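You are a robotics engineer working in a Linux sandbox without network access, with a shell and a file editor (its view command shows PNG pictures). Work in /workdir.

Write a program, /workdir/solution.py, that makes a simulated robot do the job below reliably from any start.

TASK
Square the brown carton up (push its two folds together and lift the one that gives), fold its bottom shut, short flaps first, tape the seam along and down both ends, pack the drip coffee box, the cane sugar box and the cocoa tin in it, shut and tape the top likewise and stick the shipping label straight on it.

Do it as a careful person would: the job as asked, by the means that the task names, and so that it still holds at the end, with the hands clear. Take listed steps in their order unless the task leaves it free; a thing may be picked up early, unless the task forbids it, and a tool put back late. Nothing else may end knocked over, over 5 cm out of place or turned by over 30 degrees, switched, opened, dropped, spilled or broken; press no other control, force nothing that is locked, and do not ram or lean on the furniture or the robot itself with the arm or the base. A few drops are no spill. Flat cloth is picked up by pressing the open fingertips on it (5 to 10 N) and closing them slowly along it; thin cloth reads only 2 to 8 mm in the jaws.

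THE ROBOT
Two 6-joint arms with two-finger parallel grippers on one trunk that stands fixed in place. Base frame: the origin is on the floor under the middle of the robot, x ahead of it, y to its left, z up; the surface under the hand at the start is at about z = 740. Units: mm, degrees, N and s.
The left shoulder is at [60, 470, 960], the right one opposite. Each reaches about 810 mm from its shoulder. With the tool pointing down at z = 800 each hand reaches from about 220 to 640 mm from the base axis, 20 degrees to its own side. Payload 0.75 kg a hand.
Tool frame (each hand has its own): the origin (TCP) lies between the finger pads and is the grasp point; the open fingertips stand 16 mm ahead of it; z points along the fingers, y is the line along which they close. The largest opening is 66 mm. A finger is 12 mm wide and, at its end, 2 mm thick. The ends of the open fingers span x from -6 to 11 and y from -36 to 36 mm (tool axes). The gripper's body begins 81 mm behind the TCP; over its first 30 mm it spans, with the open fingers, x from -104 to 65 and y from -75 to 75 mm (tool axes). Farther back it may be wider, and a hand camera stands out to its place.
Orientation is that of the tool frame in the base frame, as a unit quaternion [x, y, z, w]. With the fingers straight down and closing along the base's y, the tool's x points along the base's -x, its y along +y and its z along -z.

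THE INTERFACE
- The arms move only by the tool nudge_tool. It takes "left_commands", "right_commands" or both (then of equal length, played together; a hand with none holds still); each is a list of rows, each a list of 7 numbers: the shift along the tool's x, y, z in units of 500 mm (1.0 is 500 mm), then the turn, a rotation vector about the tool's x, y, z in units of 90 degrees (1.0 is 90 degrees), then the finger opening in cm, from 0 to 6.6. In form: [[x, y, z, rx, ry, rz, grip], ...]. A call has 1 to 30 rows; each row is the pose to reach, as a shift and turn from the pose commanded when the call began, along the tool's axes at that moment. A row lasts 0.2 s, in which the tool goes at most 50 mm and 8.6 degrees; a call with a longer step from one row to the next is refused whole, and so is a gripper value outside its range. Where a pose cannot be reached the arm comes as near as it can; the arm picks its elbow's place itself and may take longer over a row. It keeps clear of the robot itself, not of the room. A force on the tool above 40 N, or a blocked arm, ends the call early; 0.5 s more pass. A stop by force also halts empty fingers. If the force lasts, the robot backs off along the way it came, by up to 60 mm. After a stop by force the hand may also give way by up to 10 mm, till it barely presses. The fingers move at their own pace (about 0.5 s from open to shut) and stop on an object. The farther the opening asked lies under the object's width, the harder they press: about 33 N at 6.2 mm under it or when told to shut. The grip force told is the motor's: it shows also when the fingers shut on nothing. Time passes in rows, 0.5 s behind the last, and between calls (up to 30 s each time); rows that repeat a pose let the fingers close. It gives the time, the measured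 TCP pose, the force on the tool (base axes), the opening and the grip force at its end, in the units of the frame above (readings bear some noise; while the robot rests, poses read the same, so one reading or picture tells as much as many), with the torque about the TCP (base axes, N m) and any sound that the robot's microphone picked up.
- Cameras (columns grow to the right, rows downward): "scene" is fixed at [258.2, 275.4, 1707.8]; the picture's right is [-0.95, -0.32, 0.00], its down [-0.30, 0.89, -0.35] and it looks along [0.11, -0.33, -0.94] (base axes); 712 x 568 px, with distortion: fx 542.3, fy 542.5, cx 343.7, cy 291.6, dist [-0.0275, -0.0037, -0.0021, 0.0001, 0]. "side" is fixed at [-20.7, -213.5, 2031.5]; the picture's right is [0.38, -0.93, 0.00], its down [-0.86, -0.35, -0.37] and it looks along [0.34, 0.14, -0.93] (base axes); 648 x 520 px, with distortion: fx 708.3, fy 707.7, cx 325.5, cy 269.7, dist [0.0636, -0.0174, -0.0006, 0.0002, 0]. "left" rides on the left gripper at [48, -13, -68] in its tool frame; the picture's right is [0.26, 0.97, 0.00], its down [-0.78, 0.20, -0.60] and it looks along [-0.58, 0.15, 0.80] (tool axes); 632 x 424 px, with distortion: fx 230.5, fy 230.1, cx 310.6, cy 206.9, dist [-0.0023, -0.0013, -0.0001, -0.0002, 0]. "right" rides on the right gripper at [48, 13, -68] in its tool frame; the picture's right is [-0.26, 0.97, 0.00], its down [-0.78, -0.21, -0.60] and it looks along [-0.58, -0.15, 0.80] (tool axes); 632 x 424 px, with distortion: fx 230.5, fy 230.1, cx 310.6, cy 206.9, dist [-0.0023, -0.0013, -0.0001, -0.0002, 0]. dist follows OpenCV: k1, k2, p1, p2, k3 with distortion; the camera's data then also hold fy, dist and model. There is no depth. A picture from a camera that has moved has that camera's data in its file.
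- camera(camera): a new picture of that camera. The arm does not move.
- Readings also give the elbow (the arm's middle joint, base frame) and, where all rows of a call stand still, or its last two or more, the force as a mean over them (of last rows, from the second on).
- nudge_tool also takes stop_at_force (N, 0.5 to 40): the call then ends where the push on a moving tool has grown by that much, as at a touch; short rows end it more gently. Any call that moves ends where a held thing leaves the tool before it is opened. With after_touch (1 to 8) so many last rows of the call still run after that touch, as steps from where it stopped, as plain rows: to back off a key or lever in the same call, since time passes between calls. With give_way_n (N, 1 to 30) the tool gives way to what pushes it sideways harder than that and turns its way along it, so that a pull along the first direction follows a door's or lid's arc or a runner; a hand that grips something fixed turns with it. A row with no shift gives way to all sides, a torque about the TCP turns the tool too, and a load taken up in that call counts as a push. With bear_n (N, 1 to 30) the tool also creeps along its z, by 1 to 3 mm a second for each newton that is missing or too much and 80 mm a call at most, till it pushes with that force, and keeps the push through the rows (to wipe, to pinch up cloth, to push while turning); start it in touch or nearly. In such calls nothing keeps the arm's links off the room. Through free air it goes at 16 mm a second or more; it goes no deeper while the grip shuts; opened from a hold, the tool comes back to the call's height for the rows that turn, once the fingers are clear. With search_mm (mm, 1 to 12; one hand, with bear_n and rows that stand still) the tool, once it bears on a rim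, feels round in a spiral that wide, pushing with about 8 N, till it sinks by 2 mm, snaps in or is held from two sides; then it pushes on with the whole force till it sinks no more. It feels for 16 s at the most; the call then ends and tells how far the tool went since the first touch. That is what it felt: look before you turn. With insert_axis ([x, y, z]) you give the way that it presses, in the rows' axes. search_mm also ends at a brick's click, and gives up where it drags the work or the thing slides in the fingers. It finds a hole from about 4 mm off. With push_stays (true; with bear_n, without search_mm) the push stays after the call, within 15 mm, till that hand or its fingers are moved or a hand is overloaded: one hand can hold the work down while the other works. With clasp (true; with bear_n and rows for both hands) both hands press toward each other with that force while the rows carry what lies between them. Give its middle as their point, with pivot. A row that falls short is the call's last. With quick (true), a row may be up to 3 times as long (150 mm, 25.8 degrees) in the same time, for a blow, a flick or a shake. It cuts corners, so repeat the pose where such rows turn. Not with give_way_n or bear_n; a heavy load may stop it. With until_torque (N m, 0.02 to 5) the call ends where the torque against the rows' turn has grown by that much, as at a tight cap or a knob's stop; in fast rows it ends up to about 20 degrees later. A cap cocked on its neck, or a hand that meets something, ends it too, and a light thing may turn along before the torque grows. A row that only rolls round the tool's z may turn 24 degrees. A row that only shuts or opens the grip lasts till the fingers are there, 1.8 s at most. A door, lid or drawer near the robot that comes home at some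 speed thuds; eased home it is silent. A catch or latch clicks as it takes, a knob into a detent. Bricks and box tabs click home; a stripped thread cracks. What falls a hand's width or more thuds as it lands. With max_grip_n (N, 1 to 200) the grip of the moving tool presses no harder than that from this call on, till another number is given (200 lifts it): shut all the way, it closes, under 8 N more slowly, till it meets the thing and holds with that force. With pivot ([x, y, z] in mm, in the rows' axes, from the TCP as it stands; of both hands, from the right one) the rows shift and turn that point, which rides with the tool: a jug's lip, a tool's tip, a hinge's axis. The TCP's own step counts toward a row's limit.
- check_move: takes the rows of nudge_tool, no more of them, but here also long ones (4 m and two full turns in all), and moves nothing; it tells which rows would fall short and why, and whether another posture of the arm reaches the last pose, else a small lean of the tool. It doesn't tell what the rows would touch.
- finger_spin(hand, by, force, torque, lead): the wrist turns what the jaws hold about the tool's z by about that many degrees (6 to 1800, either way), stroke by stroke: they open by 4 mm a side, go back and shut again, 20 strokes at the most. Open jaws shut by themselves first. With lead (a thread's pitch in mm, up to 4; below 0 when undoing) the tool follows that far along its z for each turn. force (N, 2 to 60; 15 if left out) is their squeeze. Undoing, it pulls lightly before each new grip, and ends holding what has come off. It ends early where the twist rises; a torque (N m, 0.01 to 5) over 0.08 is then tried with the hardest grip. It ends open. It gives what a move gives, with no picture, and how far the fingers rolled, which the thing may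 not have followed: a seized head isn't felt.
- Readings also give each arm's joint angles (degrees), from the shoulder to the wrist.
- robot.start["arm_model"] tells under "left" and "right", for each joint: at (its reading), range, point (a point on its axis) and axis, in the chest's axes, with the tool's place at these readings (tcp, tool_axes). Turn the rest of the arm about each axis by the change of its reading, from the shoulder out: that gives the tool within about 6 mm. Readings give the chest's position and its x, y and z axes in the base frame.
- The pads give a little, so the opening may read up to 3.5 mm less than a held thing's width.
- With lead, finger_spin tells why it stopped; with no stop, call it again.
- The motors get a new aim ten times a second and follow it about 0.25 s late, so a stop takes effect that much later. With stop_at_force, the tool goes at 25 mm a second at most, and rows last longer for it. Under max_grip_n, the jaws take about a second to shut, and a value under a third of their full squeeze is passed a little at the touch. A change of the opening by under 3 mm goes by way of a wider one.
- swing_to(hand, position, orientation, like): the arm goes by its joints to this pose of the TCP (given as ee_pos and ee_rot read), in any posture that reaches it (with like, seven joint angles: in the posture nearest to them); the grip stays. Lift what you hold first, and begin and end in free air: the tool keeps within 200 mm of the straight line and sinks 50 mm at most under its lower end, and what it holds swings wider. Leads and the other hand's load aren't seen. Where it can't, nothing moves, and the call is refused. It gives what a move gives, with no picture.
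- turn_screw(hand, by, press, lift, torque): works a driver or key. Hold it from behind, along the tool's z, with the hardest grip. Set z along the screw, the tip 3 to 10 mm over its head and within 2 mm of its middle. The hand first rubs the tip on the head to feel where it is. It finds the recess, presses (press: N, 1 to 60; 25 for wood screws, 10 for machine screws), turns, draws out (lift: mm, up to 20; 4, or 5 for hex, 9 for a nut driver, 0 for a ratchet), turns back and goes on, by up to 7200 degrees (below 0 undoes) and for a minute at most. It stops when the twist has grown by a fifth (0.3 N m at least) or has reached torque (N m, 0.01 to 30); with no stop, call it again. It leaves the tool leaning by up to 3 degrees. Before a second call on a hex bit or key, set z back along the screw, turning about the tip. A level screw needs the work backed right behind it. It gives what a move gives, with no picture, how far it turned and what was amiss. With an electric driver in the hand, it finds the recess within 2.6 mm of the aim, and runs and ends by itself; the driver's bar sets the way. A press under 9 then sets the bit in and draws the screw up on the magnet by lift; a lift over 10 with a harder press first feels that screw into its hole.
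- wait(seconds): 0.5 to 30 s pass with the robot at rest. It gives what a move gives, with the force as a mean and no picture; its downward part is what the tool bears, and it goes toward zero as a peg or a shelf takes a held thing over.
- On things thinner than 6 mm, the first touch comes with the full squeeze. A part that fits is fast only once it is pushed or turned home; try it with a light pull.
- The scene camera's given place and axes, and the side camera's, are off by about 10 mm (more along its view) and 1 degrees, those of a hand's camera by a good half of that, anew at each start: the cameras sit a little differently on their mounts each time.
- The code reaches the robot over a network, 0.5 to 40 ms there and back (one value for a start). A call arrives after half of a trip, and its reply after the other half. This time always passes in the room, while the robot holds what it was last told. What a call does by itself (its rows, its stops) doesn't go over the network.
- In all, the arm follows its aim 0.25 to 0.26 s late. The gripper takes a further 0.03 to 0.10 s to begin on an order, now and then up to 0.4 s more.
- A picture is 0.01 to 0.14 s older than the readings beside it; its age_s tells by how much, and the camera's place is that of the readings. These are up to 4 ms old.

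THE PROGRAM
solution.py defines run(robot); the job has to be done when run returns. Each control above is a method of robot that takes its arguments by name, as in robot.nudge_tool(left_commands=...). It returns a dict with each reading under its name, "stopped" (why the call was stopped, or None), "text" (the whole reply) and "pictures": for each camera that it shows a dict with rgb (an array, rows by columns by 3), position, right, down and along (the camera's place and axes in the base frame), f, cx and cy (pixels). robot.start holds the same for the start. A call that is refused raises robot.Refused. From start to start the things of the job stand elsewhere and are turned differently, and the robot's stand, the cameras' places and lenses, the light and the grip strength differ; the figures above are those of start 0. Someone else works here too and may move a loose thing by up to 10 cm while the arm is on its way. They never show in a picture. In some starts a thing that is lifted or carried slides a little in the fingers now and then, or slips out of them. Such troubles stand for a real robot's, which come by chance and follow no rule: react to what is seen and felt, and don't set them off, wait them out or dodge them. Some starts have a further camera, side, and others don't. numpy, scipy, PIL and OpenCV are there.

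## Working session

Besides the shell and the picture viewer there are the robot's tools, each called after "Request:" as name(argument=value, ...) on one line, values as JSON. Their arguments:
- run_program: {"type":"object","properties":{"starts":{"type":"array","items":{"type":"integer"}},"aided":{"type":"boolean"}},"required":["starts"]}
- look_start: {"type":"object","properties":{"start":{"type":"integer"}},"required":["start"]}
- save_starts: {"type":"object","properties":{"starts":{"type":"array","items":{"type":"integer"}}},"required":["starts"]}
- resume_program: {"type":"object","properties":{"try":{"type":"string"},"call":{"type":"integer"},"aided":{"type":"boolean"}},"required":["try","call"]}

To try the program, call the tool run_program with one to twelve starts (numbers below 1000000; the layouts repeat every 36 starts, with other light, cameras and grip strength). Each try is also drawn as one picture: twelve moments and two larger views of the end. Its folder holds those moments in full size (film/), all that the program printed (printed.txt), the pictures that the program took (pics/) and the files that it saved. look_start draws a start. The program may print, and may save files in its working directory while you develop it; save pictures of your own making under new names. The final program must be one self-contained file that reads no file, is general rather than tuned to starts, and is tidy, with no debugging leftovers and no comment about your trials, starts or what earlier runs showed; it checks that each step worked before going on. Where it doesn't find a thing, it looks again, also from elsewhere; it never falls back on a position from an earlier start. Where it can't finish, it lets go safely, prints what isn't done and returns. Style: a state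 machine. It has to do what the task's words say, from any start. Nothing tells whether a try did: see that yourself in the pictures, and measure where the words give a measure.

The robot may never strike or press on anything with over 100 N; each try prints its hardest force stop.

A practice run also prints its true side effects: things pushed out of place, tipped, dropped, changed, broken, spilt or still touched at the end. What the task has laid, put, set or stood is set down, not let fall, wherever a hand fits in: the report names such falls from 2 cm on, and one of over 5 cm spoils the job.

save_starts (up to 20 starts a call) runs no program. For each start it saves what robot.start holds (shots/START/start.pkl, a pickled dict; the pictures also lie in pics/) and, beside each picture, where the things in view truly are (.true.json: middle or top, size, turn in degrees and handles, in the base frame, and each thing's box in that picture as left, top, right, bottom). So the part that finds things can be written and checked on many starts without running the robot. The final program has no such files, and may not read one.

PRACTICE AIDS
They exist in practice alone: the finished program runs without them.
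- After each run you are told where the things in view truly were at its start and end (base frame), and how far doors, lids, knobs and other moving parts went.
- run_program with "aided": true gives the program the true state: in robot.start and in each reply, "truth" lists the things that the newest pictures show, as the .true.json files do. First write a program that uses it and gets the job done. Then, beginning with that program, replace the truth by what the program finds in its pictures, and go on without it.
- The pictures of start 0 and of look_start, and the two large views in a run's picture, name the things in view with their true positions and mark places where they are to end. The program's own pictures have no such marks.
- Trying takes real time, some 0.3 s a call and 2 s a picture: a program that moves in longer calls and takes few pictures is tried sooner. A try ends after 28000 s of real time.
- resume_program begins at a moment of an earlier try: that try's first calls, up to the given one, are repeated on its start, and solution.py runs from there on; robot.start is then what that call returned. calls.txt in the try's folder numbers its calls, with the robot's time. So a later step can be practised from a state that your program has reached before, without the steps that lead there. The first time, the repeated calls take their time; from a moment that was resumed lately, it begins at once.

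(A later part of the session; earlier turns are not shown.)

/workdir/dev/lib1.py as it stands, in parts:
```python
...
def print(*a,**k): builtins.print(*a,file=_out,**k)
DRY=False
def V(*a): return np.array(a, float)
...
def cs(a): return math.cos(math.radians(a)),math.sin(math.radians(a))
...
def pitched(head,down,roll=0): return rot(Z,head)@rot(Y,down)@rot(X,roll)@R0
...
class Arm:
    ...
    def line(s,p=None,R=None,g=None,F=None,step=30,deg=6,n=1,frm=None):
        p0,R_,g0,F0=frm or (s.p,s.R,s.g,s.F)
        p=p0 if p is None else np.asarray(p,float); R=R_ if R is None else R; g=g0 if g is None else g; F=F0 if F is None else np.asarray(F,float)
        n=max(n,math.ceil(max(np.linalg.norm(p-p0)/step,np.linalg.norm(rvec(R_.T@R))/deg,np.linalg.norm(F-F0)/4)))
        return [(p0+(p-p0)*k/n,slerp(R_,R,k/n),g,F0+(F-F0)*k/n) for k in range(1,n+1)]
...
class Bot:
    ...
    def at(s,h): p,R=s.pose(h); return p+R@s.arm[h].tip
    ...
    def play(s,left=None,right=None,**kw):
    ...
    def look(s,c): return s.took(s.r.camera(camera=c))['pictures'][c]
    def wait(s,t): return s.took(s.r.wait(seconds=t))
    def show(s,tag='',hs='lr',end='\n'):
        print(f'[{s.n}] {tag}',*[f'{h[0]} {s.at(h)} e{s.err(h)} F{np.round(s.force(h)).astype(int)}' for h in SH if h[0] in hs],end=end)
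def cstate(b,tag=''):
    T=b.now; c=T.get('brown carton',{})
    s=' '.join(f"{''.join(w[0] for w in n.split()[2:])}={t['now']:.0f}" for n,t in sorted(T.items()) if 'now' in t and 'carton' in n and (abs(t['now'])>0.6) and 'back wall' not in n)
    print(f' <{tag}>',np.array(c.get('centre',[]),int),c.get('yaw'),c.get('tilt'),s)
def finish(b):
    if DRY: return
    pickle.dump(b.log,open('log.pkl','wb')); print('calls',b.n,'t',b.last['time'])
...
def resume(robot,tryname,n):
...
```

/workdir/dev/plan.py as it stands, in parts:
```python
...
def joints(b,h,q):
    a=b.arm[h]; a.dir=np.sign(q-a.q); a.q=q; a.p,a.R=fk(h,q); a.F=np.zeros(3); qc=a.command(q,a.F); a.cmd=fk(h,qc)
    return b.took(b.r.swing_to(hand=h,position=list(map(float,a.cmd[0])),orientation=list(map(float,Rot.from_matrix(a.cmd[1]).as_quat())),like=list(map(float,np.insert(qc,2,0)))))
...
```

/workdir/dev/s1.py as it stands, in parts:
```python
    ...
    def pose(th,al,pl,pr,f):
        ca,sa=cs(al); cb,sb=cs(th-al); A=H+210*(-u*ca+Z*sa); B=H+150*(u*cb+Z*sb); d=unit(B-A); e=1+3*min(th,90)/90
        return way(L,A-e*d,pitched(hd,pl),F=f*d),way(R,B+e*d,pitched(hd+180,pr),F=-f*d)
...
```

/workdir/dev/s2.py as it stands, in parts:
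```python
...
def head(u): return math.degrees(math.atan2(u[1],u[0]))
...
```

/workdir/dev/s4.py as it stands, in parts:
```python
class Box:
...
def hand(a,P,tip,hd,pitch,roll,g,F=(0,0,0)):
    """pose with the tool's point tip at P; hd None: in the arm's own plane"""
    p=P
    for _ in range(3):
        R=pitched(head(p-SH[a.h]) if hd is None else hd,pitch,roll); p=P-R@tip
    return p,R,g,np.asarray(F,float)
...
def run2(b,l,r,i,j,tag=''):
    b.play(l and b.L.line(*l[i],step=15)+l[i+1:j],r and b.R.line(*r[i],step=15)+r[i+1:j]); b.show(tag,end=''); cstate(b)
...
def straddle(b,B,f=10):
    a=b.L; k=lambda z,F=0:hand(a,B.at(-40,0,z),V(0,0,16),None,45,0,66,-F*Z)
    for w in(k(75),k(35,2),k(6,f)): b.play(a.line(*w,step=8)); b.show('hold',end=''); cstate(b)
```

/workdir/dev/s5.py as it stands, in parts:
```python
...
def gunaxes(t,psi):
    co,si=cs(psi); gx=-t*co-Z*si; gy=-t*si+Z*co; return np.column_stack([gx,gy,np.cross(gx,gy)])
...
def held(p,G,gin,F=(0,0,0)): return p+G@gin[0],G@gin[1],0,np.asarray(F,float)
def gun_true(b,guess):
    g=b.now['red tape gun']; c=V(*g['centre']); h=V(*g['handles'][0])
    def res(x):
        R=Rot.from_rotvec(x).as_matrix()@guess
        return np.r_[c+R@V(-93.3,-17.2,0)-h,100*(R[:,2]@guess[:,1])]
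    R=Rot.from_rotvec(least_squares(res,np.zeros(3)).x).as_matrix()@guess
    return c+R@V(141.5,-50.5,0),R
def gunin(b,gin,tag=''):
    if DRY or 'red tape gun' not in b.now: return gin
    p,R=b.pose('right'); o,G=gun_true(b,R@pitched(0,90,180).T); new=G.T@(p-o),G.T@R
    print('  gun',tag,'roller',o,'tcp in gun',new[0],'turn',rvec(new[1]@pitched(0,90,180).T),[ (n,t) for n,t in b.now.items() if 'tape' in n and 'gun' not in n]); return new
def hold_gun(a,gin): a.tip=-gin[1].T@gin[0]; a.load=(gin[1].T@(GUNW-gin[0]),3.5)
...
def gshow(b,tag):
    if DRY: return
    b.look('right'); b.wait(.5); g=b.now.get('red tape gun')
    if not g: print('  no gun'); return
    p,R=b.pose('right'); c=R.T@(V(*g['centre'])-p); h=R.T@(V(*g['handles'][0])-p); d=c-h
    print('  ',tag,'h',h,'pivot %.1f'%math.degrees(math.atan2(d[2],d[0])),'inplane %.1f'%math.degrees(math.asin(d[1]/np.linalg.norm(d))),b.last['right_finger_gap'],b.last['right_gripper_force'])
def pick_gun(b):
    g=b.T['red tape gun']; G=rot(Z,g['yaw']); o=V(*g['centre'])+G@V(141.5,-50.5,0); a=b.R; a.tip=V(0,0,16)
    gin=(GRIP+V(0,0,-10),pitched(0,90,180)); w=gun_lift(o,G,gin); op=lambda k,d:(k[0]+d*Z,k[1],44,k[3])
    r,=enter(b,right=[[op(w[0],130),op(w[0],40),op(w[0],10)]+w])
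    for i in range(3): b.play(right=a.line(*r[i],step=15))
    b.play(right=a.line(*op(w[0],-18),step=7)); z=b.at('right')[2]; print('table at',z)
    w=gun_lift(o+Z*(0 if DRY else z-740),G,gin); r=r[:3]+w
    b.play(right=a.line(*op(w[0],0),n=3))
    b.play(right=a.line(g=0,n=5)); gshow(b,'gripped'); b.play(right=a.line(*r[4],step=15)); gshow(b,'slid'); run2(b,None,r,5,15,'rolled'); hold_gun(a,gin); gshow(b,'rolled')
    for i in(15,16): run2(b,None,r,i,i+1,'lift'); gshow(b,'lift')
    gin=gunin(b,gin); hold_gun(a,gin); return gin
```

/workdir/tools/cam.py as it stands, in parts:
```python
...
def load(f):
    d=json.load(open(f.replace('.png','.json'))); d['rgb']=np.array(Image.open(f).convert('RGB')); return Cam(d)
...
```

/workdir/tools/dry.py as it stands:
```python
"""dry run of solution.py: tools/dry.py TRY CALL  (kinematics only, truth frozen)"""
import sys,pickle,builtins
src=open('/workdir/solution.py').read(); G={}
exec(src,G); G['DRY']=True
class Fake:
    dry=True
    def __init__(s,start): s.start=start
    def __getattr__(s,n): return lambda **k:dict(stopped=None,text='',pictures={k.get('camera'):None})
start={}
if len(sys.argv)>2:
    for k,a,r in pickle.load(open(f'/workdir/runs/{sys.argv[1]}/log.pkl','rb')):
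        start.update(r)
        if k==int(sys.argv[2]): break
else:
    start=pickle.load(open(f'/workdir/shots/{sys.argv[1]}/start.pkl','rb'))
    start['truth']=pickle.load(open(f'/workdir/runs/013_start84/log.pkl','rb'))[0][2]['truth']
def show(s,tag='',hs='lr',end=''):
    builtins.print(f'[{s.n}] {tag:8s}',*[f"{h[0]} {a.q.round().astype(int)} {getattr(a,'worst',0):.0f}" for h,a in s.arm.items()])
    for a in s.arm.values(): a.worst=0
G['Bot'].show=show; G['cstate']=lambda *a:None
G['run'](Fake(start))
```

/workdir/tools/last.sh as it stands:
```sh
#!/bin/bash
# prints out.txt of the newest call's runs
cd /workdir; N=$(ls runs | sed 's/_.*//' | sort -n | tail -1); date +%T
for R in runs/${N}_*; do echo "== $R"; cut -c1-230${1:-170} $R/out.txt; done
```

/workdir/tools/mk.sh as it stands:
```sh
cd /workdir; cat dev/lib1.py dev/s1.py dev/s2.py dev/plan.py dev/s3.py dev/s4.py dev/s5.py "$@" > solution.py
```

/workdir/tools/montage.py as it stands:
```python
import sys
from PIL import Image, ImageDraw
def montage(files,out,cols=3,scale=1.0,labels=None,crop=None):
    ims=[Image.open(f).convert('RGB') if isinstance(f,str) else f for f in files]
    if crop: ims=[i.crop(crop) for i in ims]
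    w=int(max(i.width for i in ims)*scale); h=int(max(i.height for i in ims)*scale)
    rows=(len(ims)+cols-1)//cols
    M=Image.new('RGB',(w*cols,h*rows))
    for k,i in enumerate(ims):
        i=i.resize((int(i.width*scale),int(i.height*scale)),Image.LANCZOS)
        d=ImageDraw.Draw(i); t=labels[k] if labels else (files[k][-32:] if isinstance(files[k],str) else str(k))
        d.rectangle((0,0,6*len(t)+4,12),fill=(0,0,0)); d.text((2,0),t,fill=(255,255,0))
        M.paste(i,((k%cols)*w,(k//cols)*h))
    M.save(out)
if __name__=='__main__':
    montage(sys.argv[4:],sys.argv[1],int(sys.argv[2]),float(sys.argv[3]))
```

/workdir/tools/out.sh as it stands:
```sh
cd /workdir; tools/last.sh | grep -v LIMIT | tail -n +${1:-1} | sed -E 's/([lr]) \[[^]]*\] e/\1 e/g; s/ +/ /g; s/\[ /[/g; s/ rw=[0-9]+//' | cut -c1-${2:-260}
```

```bash
cd /workdir; for d in runs/033_start{12,48}; do ls $d/pics | grep png | tail -12 | tr '\n' ' '; echo; done; d=runs/033_start12; python3 tools/montage.py view/a.png 3 1.0 $(ls $d/pics/*right.png | tail -1) $(ls $d/pics/*left.png | tail -2) $(ls $d/pics/*s??*e.png | tail -3)
```

```text
113_right.png 117_right.png 120_right.png 123_right.png 127_right.png 132_right.png 136_left.png 137_side.png 140_left.png 141_side.png 144_left.png 145_side.png 
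113_right.png 117_right.png 120_right.png 123_right.png 127_right.png 132_right.png 136_left.png 137_side.png 140_left.png 141_side.png 144_left.png 145_side.png 
```

View /workdir/view/a.png

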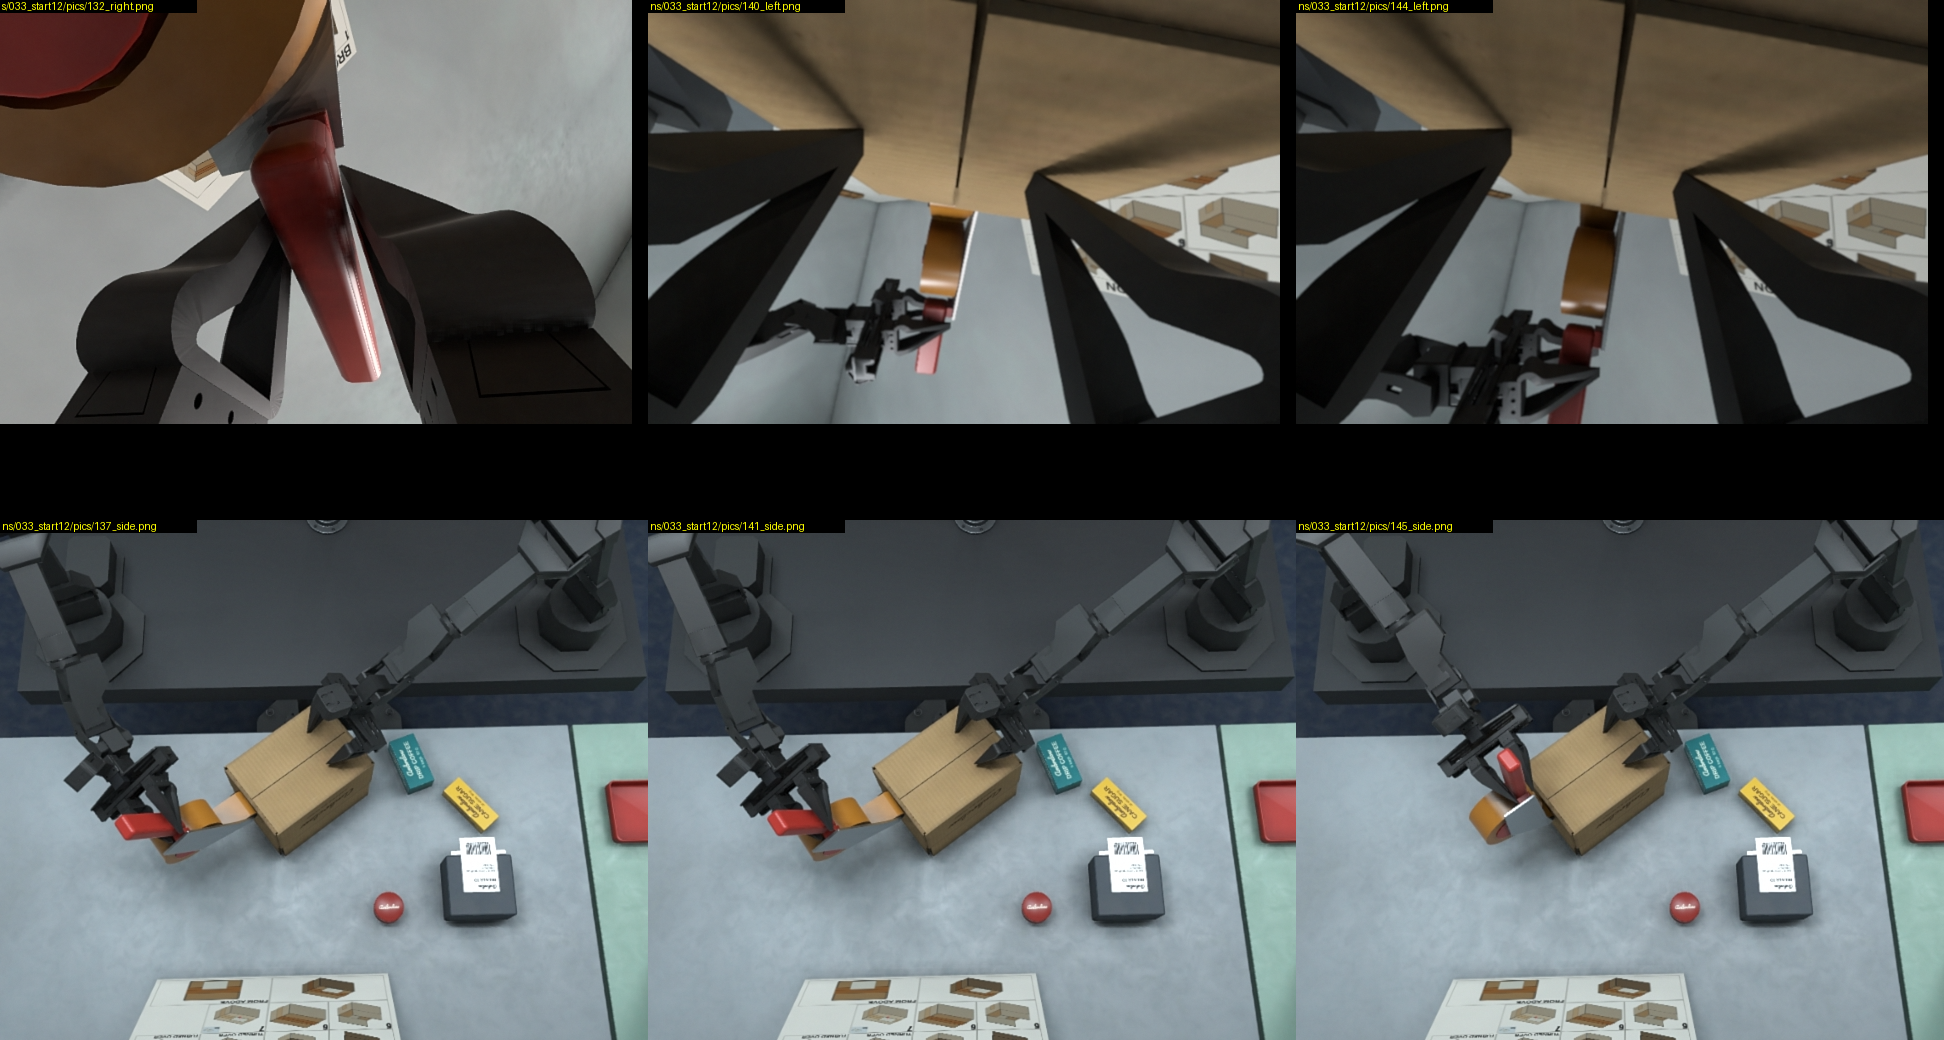

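View /workdir/runs/033_start48/film.png

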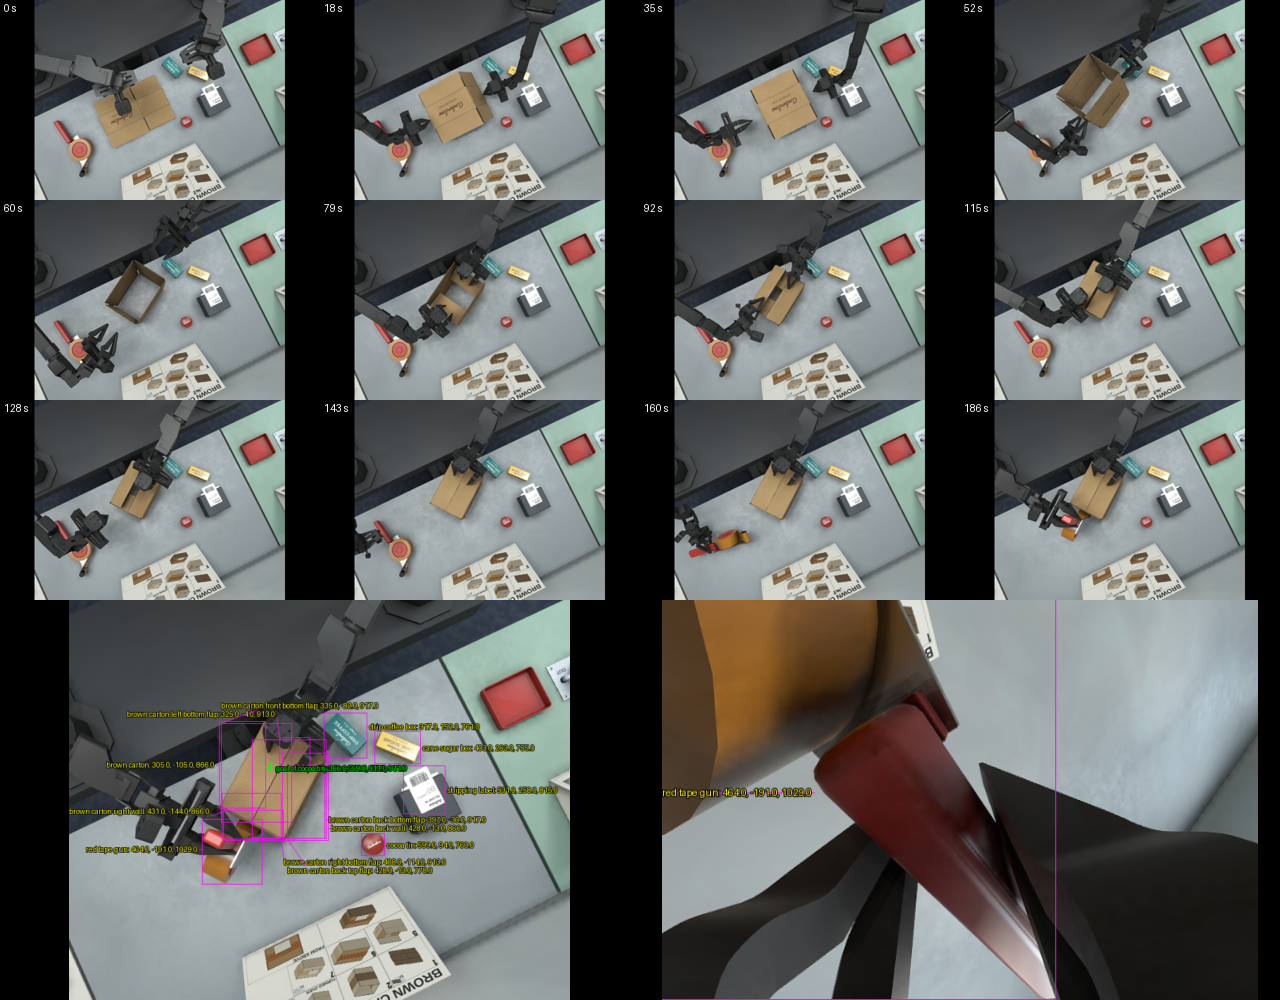

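```bash
cd /workdir; cat > dev/e15.py <<'E'
def run(robot):
    b=resume(robot,'033_start12',111)
    try:
        B=Box(V(368,-63,0),V(*cs(-54),0),912); a=b.R
        for k in range(3):
            b.play(right=a.line(a.p+B.u*30+Z*15,F=(0,0,0),step=8)); b.show('away'); b.look('side'); b.look('scene'); b.look('left'); gshow(b,'')
    finally: finish(b)
E
tools/mk.sh dev/e15.py
```

```text
(no output)
```

Request:
resume_program(try="033_start12", call=111, aided=true)

```text
start 12: the program ran to its end; ended at 189 s after 18 calls; force stops 1, the hardest at 40 N; side effects: mo gun is still touched; picture: runs/034_start12/film.png
truly, at the start (base frame, mm): brown carton middle [433.0, -47.0, 742.0], turned -90.0 degrees; drip coffee box middle [317.0, 152.0, 761.0], turned -160.0 degrees; brown carton inside top [388.0, -47.0, 818.0], turned -90.0 degrees; cane sugar box middle [403.0, 263.0, 755.0], turned -139.0 degrees; cocoa tin middle [599.0, 94.0, 760.0], turned 92.0 degrees; shipping label middle [531.0, 258.0, 815.0], turned -90.0 degrees; label feeder middle [564.0, 258.0, 777.0], turned -90.0 degrees; brown carton back bottom flap middle [344.0, -197.0, 751.0], turned to 0.0 degrees (shut 90.0, open 0.0); brown carton front bottom flap middle [344.0, -47.0, 742.0], turned to 0.0 degrees (shut 90.0, open 0.0); brown carton left bottom flap middle [348.0, -17.0, 748.0], turned to 0.0 degrees (shut 90.0, open 0.0); brown carton back wall middle [433.0, -197.0, 751.0], turned to 178.0 degrees (shut 90.0, open 0.0); brown carton left wall middle [433.0, -17.0, 748.0], turned to 2.0 degrees (shut 90.0, open 0.0); brown carton left top flap middle [518.0, -17.0, 748.0], turned to 0.0 degrees (shut 90.0, open 0.0); brown carton back top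 flap middle [522.0, -197.0, 751.0], turned to 0.0 degrees (shut 90.0, open 0.0); brown carton front top flap middle [522.0, -47.0, 742.0], turned to 0.0 degrees (shut 90.0, open 0.0); scrap tray middle [423.0, 605.0, 754.0], turned -90.0 degrees
truly, at the end (base frame, mm): brown carton middle [283.0, -202.0, 866.0], turned -14.0 degrees; drip coffee box middle [317.0, 152.0, 761.0], turned -160.0 degrees; brown carton inside top [301.0, -128.0, 911.0], turned -14.0 degrees; cane sugar box middle [403.0, 263.0, 755.0], turned -139.0 degrees; cocoa tin middle [599.0, 94.0, 760.0], turned 92.0 degrees; shipping label middle [531.0, 258.0, 815.0], turned -90.0 degrees; red tape gun middle [557.0, -318.0, 1066.0], turned 123.0 degrees; brown carton back top flap middle [325.0, -54.0, 778.0], turned to -0.9 degrees (shut 90.0, open 0.0); brown carton back wall middle [325.0, -54.0, 866.0], turned to 92.3 degrees (shut 90.0, open 0.0); brown carton left top flap middle [200.0, -103.0, 782.0], turned to -0.0 degrees (shut 90.0, open 0.0); brown carton left wall middle [200.0, -103.0, 866.0], turned to 87.7 degrees (shut 90.0, open 0.0); brown carton left bottom flap middle [237.0, -114.0, 914.0], turned to 88.6 degrees (shut 90.0, open 0.0); brown carton back bottom flap middle [320.0, -73.0, 950.0], turned to 30.9 degrees (shut 90.0, open 0.0); brown carton right top flap middle [408.0, -154.0, 782.0], turned to -0.0 degrees (shut 90.0, open 0.0); brown carton right bottom flap middle [371.0, -143.0, 915.0], turned to 88.1 degrees (shut 90.0, open 0.0); brown carton right wall middle [408.0, -153.0, 866.0], turned to 87.7 degrees (shut 90.0, open 0.0)
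truly, parts that move: brown carton back bottom flap turns from 90 (shut) to 0 (open) degrees: 0 at the start, 0 to 70.1 on the way, 30.9 at the end; brown carton front bottom flap turns from 90 (shut) to 0 (open) degrees: 0 at the start, 0 to 87.9 on the way, 50.7 at the end; brown carton left bottom flap turns from 90 (shut) to 0 (open) degrees: 0 at the start, 0 to 128 on the way, 88.6 at the end; brown carton back wall turns from 90 (shut) to 0 (open) degrees: 178 at the start, 45 to 178 on the way, 92.3 at the end; brown carton left wall turns from 90 (shut) to 0 (open) degrees: 2 at the start, 2 to 135 on the way, 87.7 at the end; brown carton left top flap turns from 90 (shut) to 0 (open) degrees: 0 at the start, 0 to 0 on the way, -0 at the end; brown carton back top flap turns from 90 (shut) to 0 (open) degrees: 0 at the start, -7.3 to 3.9 on the way, -0.9 at the end; brown carton front top flap turns from 90 (shut) to 0 (open) degrees: 0 at the start, -2.1 to 7.2 on the way, 1.3 at the end
```

```bash
cd /workdir; tools/out.sh 1 220; d=$(ls -d runs/* | tail -1); cat > tools/crop.py <<'E'
"""crop.py out cols scale x y w h files..."""
import sys,cv2,numpy as np
out,cols,sc,x,y,w,h=sys.argv[1],int(sys.argv[2]),float(sys.argv[3]),*map(int,sys.argv[4:8])
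ims=[]
for f in sys.argv[8:]:
    i=cv2.imread(f); c=np.zeros((h,w,3),np.uint8); p=i[y:y+h,x:x+w]; c[:p.shape[0],:p.shape[1]]=p
    c=cv2.resize(c,None,fx=sc,fy=sc,interpolation=cv2.INTER_CUBIC); cv2.putText(c,f.split('/')[-1],(3,12),0,.45,(0,255,255),1); ims.append(c)
while len(ims)%cols: ims.append(ims[0]*0)
cv2.imwrite(out,np.vstack([np.hstack(ims[i:i+cols]) for i in range(0,len(ims),cols)]))
E
python3 tools/crop.py view/a.png 3 2.2 60 200 280 200 $(ls $d/pics/*side.png | tail -3)
```

```text
19:03:11
== runs/034_start12
[112] away l e[-71.4 49.4 -138. ] F[-1 0 0] r e[-3.2 -1.7 0.2] F[-1 0 -6]
 h [-39.9 -16.8 -8.2] pivot 4.8 inplane -5.6 21.5 27.7
[118] away l e[-71.3 49.5 -138.1] F[0 0 0] r e[-3.3 -1.3 0.8] F[-5 -1 -5]
 h [-41.6 -16.5 -8.6] pivot 4.9 inplane -5.9 21.5 26.6
[124] away l e[-71.2 49.5 -138.3] F[-1 1 0] r e[-3.2 -0.7 0.6] F[-5 0 -4]
 h [-42.2 -16.6 -9.4] pivot 5.7 inplane -5.7 21.5 27.3
calls 129 t 188.5
```

View /workdir/view/a.png

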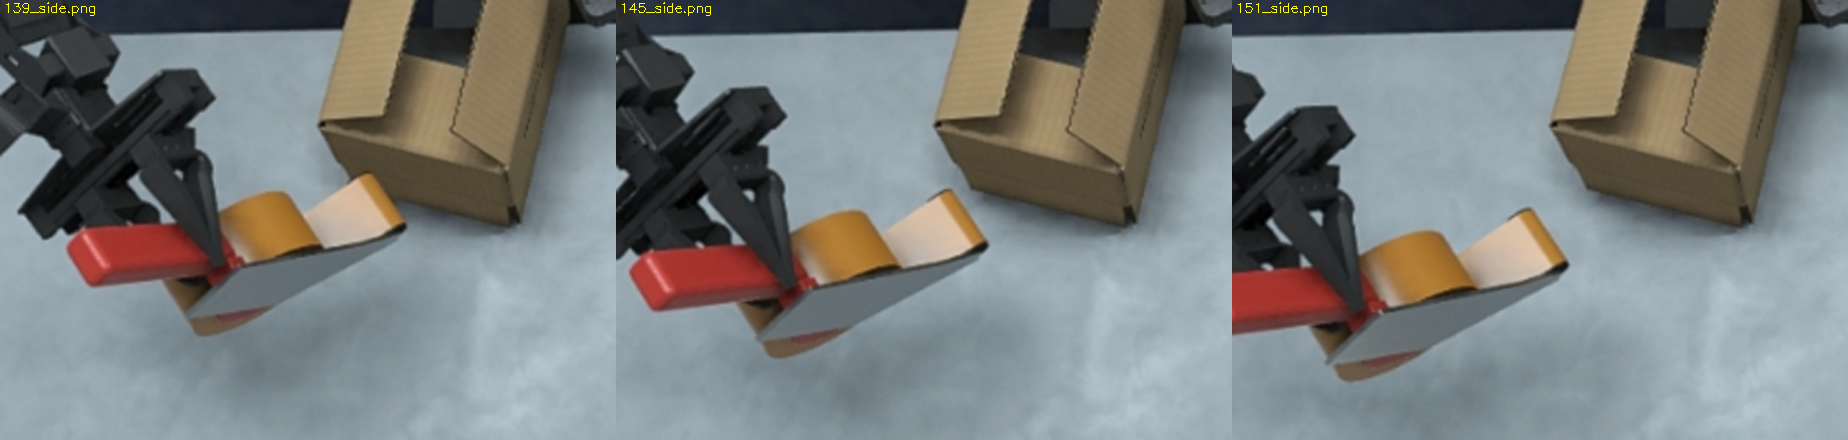

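```bash
cd /workdir; python3 - <<'E'
import pickle
for run in('033_start12','033_start48','033_start120'):
  L=pickle.load(open(f'/workdir/runs/{run}/log.pkl','rb'))
  for k,a,r in L:
    if 52<=k<=59 and 'time' in r: print(run,k,r['time'],'cmd %.0f %.0f'%(a['left']['g'],a['right']['g']),r['left_finger_gap'],r['left_gripper_force'],r['right_finger_gap'],r['right_gripper_force'],(r['stopped'] or '')[:30])
E
sed -n '/short/,/long/p' runs/033_start48/out.txt | sed -E 's/([lr]) \[[^]]*\] e/\1 e/g; s/ +/ /g; s/\[ /[/g; s/ rw=[0-9]+//' | cut -c1-170
```

```text
033_start12 52 88.7 cmd 66 66 66.0 0.9 66.2 0.1 
033_start12 53 90.4 cmd 66 66 65.7 0.2 66.2 0.1 
033_start12 54 91.9 cmd 50 50 50.6 0.6 53.4 0.0 stopped in row 3 (right hand):
033_start12 55 93.5 cmd 35 35 35.4 0.1 48.2 0.0 stopped in row 4 (right hand):
033_start12 56 102.0 cmd 35 35 34.1 0.1 34.9 2.5 
033_start12 57 103.2 cmd 66 66 65.9 0.1 65.8 0.1 
033_start12 58 104.4 cmd 66 66 65.8 0.1 66.0 0.1 
033_start12 59 106.0 cmd 66 66 65.8 0.0 66.0 0.1 
033_start48 52 88.2 cmd 66 66 66.1 1.3 65.9 0.7 
033_start48 53 90.0 cmd 66 66 65.8 0.7 65.9 0.5 
033_start48 54 91.6 cmd 50 50 49.5 0.1 50.1 0.3 
033_start48 55 93.0 cmd 35 35 34.8 0.2 32.4 9.9 stopped in row 3 (right hand):
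033_start48 56 101.5 cmd 35 35 34.9 0.3 34.9 1.9 
033_start48 57 102.8 cmd 66 66 65.8 0.0 65.6 0.0 
033_start48 58 104.0 cmd 66 66 65.9 0.2 66.1 0.2 
033_start48 59 105.5 cmd 66 66 65.9 0.0 66.1 0.0 
033_start120 52 87.2 cmd 66 66 66.0 0.0 65.9 0.3 
033_start120 53 88.9 cmd 66 66 65.9 0.0 65.8 0.0 
033_start120 54 90.8 cmd 50 50 48.8 0.0 50.0 0.1 
033_start120 55 92.0 cmd 35 35 34.8 0.5 46.5 0.0 stopped in row 3 (right hand):
033_start120 56 100.5 cmd 35 35 34.7 0.3 36.1 6.0 
033_start120 57 101.5 cmd 66 66 65.6 0.0 65.5 0.0 
033_start120 58 102.7 cmd 66 66 65.6 0.1 65.9 0.1 
033_start120 59 104.2 cmd 66 66 65.6 0.0 65.9 0.0 
[45] short l e[-0.2 -3. 4.2] F[0 1 8] r e[10.7 -3. 13.8] F[-1 -5 16] <> [320 -107 866] -59.0 90 fbf=3 ftf=-1 lbf=128 lw=89 rbf=103
[47] back l e[0.4 1.2 0.1] F[2 -4 -1] r e[0.8 0.3 3.4] F[1 1 -3] <> [318 -105 866] -59.0 90 ftf=-1 lbf=74 lw=88 rbf=59
[48] l e[-0.6 0.1 0.7] F[3 -4 -1] r e[0.6 -0.7 1.7] F[-5 -1 0] <> [318 -105 866] -59.0 90 ftf=-1 lbf=74 lw=88 rbf=59
[49] l e[-0.4 -0.2 1.3] F[0 0 -2] r e[-0.1 -0. 2.3] F[5 1 -1] <> [318 -105 866] -59.0 90 btf=1 lbf=74 lw=88 rbf=59
[50] over l e[0.1 0.9 0.4] F[-2 4 -1] r e[-0.5 0.5 1.7] F[5 1 -1] <> [318 -105 866] -59.0 90 btf=1 lbf=74 lw=88 rbf=59
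[51] down l e[0. -2.3 10.8] F[-1 2 12] r e[-0. 0.9 2.5] F[1 1 4] <> [318 -105 866] -59.0 90 ftf=-1 lbf=106 lw=88 rbf=98
[52] roll l e[2. -1.6 12.2] F[3 1 5] r e[-2.1 -1.5 1.5] F[-7 -6 4] <> [322 -102 866] -59.0 90 bbf=16 fbf=12 ftf=-2 lbf=99 lw=87 rbf=97
[53] roll l e[5.8 3.6 8.9] F[4 4 3] r e[-1.9 -1.4 -2.7] F[-7 -6 4] <> [322 -102 866] -59.0 90 bbf=38 fbf=40 ftf=-1 lbf=98 lw=87 rbf=95
[54] pinch l e[1.5 -2.5 6.7] F[6 -1 12] r e[-4.2 1.8 -0.2] F[-8 -2 6] <> [320 -104 866] -58.0 90 bbf=55 fbf=49 lbf=98 lw=87 rbf=89
STOP 55 stopped in row 3 (right hand): the held thing left the tool; the commanded pose is now the measured one
[55] pinch l e[-0.3 0.4 0.1] F[0 3 2] r e[-0. -0.4 0.1] F[1 0 -1] <> [319 -104 868] -58.0 90 bbf=68 fbf=65 ftf=1 lbf=98 lw=88 rbf=94
[57] out l e[-3.4 -3.3 5.6] F[-1 0 0] r e[-0.6 1. 0. ] F[-1 0 -1] <> [319 -101 866] -58.0 90 bbf=50 btf=1 fbf=33 lbf=99 lw=88 rbf=89
[58] out l e[-0.7 0.2 -3.8] F[2 -4 -1] r e[-0.4 -1.4 -0.5] F[-1 1 -2] <> [313 -90 866] -56.0 90 bbf=35 btf=1 fbf=33 lbf=85 lw=90 rbf=86
[59] out l e[-0.9 0.3 -4.2] F[2 -4 -1] r e[-0.7 0.2 0. ] F[-1 1 -2] <> [313 -90 866] -56.0 90 bbf=35 btf=1 fbf=33 lbf=85 lw=90 rbf=85
[60] out l e[-0.2 -0.2 -3.6] F[0 -1 -3] r e[-2.3 -0.9 0.8] F[4 1 -1] <> [313 -90 866] -56.0 90 bbf=35 btf=1 fbf=33 lbf=85 lw=90 rbf=85
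[61] out l e[0.6 1.9 -5.9] F[-4 5 -1] r e[0.4 1. 1. ] F[1 0 -3] <> [313 -90 866] -56.0 90 bbf=35 btf=1 fbf=33 lbf=85 lw=90 rbf=85
[62] out l e[-1.3 1.4 -5.9] F[0 0 2] r e[-0.6 -0.1 -0.6] F[1 1 2] <> [313 -90 866] -56.0 90 bbf=35 btf=1 fbf=33 lbf=85 lw=90 rbf=85
[63] long l e[-0.8 1. -6.4] F[3 1 4] r e[1. 0.1 -0.9] F[-5 -3 1] <> [304 -99 866] -55.0 90 bbf=44 fbf=43 lbf=86 lw=90 rbf=86
```

```bash
cd /workdir; python3 tools/crop.py view/a.png 3 4 180 230 150 130 runs/033_start12/pics/{137,141,145}_side.png; python3 tools/montage.py view/b.png 3 1.0 runs/033_start120/pics/145_s*.png runs/033_start48/pics/145_side.png runs/033_start120/film/11*
```

```text
(no output)
```

View /workdir/view/a.png

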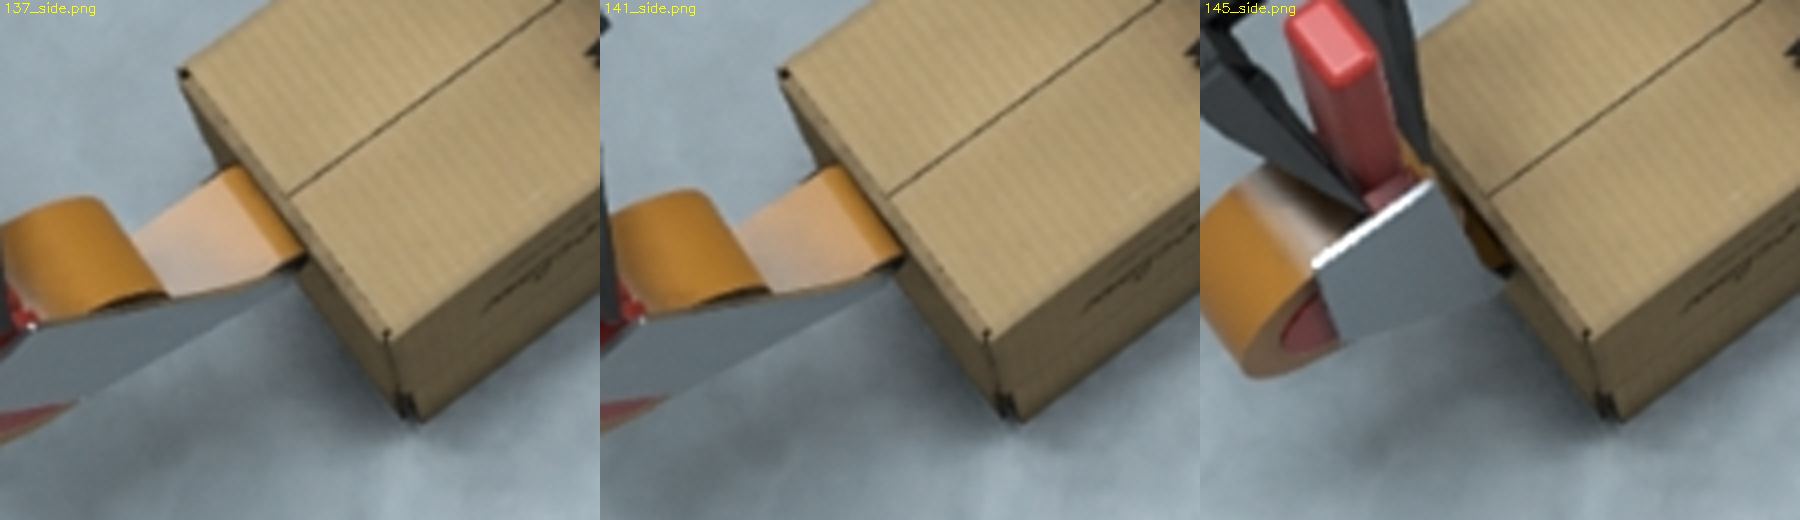

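```bash
cd /workdir; python3 - <<'E'
s=open('dev/s5.py').read()
s=s.replace("op(w[0],-18),step=7)","op(w[0],-11),step=5)")
s=s.replace("gshow(b,'gripped'); ","").replace("gshow(b,'slid'); ","").replace("; gshow(b,'rolled')","").replace("run2(b,None,r,i,i+1,'lift'); gshow(b,'lift')","run2(b,None,r,i,i+1,'lift')\n    gshow(b,'lift')")
s=s.replace(",[ (n,t) for n,t in b.now.items() if 'tape' in n and 'gun' not in n])",",b.last['right_finger_gap'],[ (n,t) for n,t in b.now.items() if 'tape' in n and 'gun' not in n])")
s+='''
def tape(b,B,gin,p0=125,fw=4,ft=5):
    a=b.R; t=-B.u; e=120.5
    def seg(*K,n=1,step=10):
        """keys: along, height, lean, push along, push down"""
        P=[]
        for x,y in zip(K,K[1:]):
            x,y=V(*x),V(*y); m=max(n,math.ceil(max(np.hypot(*(y-x)[:2])/step,abs(y[2]-x[2])/4)))
            for k in range(1,m+1): s,h,psi,fs,fz=x+(y-x)*k/m; P.append(held(B.c+t*s+Z*(h+5.5),gunaxes(t,psi),gin,fs*t-fz*Z))
        return P
    def do(tag,*K,pics=(),**k):
        P=seg(*K,**k); b.play(right=a.line(*P[0],step=25)+P[1:]); b.show(tag,end=''); cstate(b)
        for c in pics: b.look(c)
        if not DRY and 'red tape gun' in b.now:
            p,R=b.pose('right'); o,G=gun_true(b,R@pitched(0,90,180).T); o=o-B.c-5.5*Z
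            print('     roller s,v,h',V(o@t,o@B.v,o[2]),'psi %.0f'%(math.degrees(math.atan2(-G[2,0],-G[:,0]@t))),'side %.0f'%math.degrees(math.asin(G[:,0]@B.v)),'want',K[-1],'gap',b.last['right_finger_gap'],b.last['right_ft_torque'])
    k0=(-e-35,-58,p0,0,0); do('before',k0,k0,pics=['right']); b.wait(.5); gin=gunin(b,gin,'before'); hold_gun(a,gin)
    k1=(-e,-58,p0,fw,0); do('press',k0,(-e,-58,p0,0,0),k1,k1,n=4)
    k2=(-e,-5,p0,fw,0); do('up',k1,k2)
    k3=(-e+5,26,p0,0,0); do('above',k2,k3,pics=['side'])
    k4=(-92,26,p0-10,0,0); k5=(-85,12,p0-15,0,ft); do('top',k3,k4,k5,n=3,pics=['side'])
    k6=(-15,12,100,0,ft); do('half',k5,k6,pics=['side','scene','left'])
    L=b.L; mid=V(0,0,16); hd=head(B.u)-58
    b.play(L.line(*hand(L,B.at(-55,0,40),mid,None,45,0,66),step=12)); cstate(b,'left off')
    b.play(L.line(*hand(L,B.at(-70,90,60),mid,hd,32,0,0))); b.play(L.line(*hand(L,B.at(0,62,25),mid,hd,32,0,0))); b.play(L.line(*hand(L,B.at(0,62,6),mid,hd,32,0,0,-10*Z),step=6)); b.show('pin',end=''); cstate(b)
    k7=(90,12,45,0,ft); do('end',k6,k7,pics=['side'])
    k8=(e+14,12,42,0,0); k9=(e+14,-15,42,0,0); k10=(e,-20,42,-fw,0); do('over',k7,k8,k9,k10,n=2,pics=['side'])
    k11=(e,-58,42,-fw,0); do('down',k10,k11,pics=['side'])
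    k12=(e,-62,58,-fw,0); do('cut',k11,k12); k13=(e,-68,72,-fw,0); do('cut',k12,k13,pics=['side'])
    k14=(e+40,-68,60,0,0); do('away',k13,k14,pics=['side']); k15=(e+40,60,70,0,0); do('away',k14,k15,step=20,pics=['side','scene'])
    return gin
'''
open('dev/s5.py','w').write(s)
E
cat > dev/e16.py <<'E'
def run(robot):
    b=resume(robot,'033_start120',68)
    try:
        c2=V(368,-63,866.5); H=-54; b.things=[]
        for a in(b.L,b.R): joints(b,a.h,a.q.copy())
        c,u=pose(b,c2,H); cstate(b); straddle(b,Box(c,u,913),7); c,u=pose(b,c2,H)
        assert DRY or min(b.T[f'brown carton {s} bottom flap']['now'] for s in('front','back'))>80
        B=Box(c,u,913); b.things=[(B.c,head(u),(108,78),925)]
        gin=pick_gun(b); tape(b,B,gin)
    finally: finish(b)
E
sed -n 66,70p runs/033_start120/calls.txt; tools/mk.sh dev/e16.py; python3 tools/dry.py 033_start120 68 | tail -18
```

```text
66 123.8 s wait
67 125.1 s nudge_tool
68 126.5 s nudge_tool
69 126.5 s camera
70 127.5 s wait
table at 732.0
[83] rolled   l [60 21 99  0 15  0] 0 r [  0  31 146   0 -69  90] 485
[84] lift     l [60 21 99  0 15  0] 0 r [  0  15 146   0 -54  90] 232
[85] lift     l [60 21 99  0 15  0] 0 r [  0  -4 137   0 -43   0] 279
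[86] before   l [60 21 99  0 15  0] 0 r [ 10  16 124 -33 -55  55] 336
[89] press    l [60 21 99  0 15  0] 0 r [ 15  14 127 -26 -54  51] 332
[90] up       l [60 21 99  0 15  0] 0 r [ 15   6 125 -30 -45  57] 333
[91] above    l [60 21 99  0 15  0] 0 r [ 16   2 123 -32 -39  61] 342
[93] top      l [60 21 99  0 15  0] 0 r [ 29  -3 125 -13 -32  31] 340
[95] half     l [60 21 99  0 15  0] 0 r [ 49  -3 122  25 -31 -12] 345
[102] pin      l [ 37  45  64  62  67 -99] 545 r [ 49  -3 122  25 -31 -12] 0
[103] end      l [ 37  45  64  62  67 -99] 0 r [  86   26   86   73  -53 -108] 482
[105] over     l [ 37  45  64  62  67 -99] 0 r [  89   34   79   73  -56 -109] 521
[107] down     l [ 37  45  64  62  67 -99] 0 r [  89   38   81   70  -58 -103] 501
[109] cut      l [ 37  45  64  62  67 -99] 0 r [ 85  29  92  66 -56 -84] 489
[110] cut      l [ 37  45  64  62  67 -99] 0 r [ 81  23 101  61 -54 -65] 456
[112] away     l [ 37  45  64  62  67 -99] 0 r [ 88  34  84  70 -57 -86] 488
[114] away     l [ 37  45  64  62  67 -99] 0 r [ 85  20  79  82 -50 -98] 504
```

Request:
resume_program(try="033_start120", call=68, aided=true)

```text
start 120: the program ran to its end; ended at 194 s after 58 calls; force stops 0; side effects: mo carton back bottom is still touched; mo gun is still touched; picture: runs/035_start120/film.png
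truly, at the start (base frame, mm): brown carton middle [433.0, -47.0, 742.0], turned -90.0 degrees; drip coffee box middle [317.0, 152.0, 761.0], turned -160.0 degrees; brown carton inside top [388.0, -47.0, 818.0], turned -90.0 degrees; cane sugar box middle [403.0, 263.0, 755.0], turned -139.0 degrees; cocoa tin middle [599.0, 94.0, 760.0], turned 92.0 degrees; shipping label middle [531.0, 258.0, 815.0], turned -90.0 degrees; brown carton front bottom flap middle [344.0, -47.0, 742.0], turned to 0.0 degrees (shut 90.0, open 0.0); brown carton left bottom flap middle [348.0, -17.0, 748.0], turned to 0.0 degrees (shut 90.0, open 0.0); brown carton back bottom flap middle [344.0, -197.0, 751.0], turned to 0.0 degrees (shut 90.0, open 0.0); brown carton left wall middle [433.0, -17.0, 748.0], turned to 2.0 degrees (shut 90.0, open 0.0); brown carton back wall middle [433.0, -197.0, 751.0], turned to 178.0 degrees (shut 90.0, open 0.0); brown carton left top flap middle [518.0, -17.0, 748.0], turned to 0.0 degrees (shut 90.0, open 0.0); brown carton front top flap middle [522.0, -47.0, 742.0], turned to 0.0 degrees (shut 90.0, open 0.0); brown carton back top flap middle [522.0, -197.0, 751.0], turned to 0.0 degrees (shut 90.0, open 0.0); label feeder middle [564.0, 258.0, 777.0], turned -90.0 degrees
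truly, at the end (base frame, mm): brown carton middle [301.0, -103.0, 866.0], turned -55.0 degrees; drip coffee box middle [317.0, 152.0, 761.0], turned -160.0 degrees; brown carton inside top [365.0, -59.0, 911.0], turned -55.0 degrees; cane sugar box middle [403.0, 263.0, 755.0], turned -139.0 degrees; cocoa tin middle [599.0, 94.0, 760.0], turned 92.0 degrees; shipping label middle [531.0, 258.0, 815.0], turned -90.0 degrees; brown carton back bottom flap middle [397.0, -39.0, 917.0], turned to 90.3 degrees (shut 90.0, open 0.0); brown carton back wall middle [429.0, -17.0, 866.0], turned to 90.6 degrees (shut 90.0, open 0.0); red tape gun middle [271.0, 74.0, 1116.0], turned -60.0 degrees; brown carton left bottom flap middle [326.0, -4.0, 913.0], turned to 90.0 degrees (shut 90.0, open 0.0); brown carton right bottom flap middle [404.0, -116.0, 913.0], turned to 90.0 degrees (shut 90.0, open 0.0); brown carton front bottom flap middle [333.0, -81.0, 917.0], turned to 90.2 degrees (shut 90.0, open 0.0); brown carton left wall middle [304.0, 28.0, 866.0], turned to 89.4 degrees (shut 90.0, open 0.0); brown carton right wall middle [426.0, -148.0, 866.0], turned to 89.4 degrees (shut 90.0, open 0.0); brown carton back top flap middle [428.0, -17.0, 778.0], turned to 0.8 degrees (shut 90.0, open 0.0); brown carton left top flap middle [304.0, 28.0, 781.0], turned to -0.0 degrees (shut 90.0, open 0.0)
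truly, parts that move: brown carton front bottom flap turns from 90 (shut) to 0 (open) degrees: 0 at the start, 0 to 90.3 on the way, 90.2 at the end; brown carton left bottom flap turns from 90 (shut) to 0 (open) degrees: 0 at the start, 0 to 127.7 on the way, 90 at the end; brown carton back bottom flap turns from 90 (shut) to 0 (open) degrees: 0 at the start, 0 to 90.3 on the way, 90.3 at the end; brown carton left wall turns from 90 (shut) to 0 (open) degrees: 2 at the start, 2 to 135 on the way, 89.4 at the end; brown carton back wall turns from 90 (shut) to 0 (open) degrees: 178 at the start, 45 to 178 on the way, 90.6 at the end; brown carton left top flap turns from 90 (shut) to 0 (open) degrees: 0 at the start, 0 to 0 on the way, -0 at the end; brown carton front top flap turns from 90 (shut) to 0 (open) degrees: 0 at the start, -1.5 to 2.4 on the way, 1.6 at the end; brown carton back top flap turns from 90 (shut) to 0 (open) degrees: 0 at the start, -0.7 to 3.8 on the way, 0.8 at the end
```

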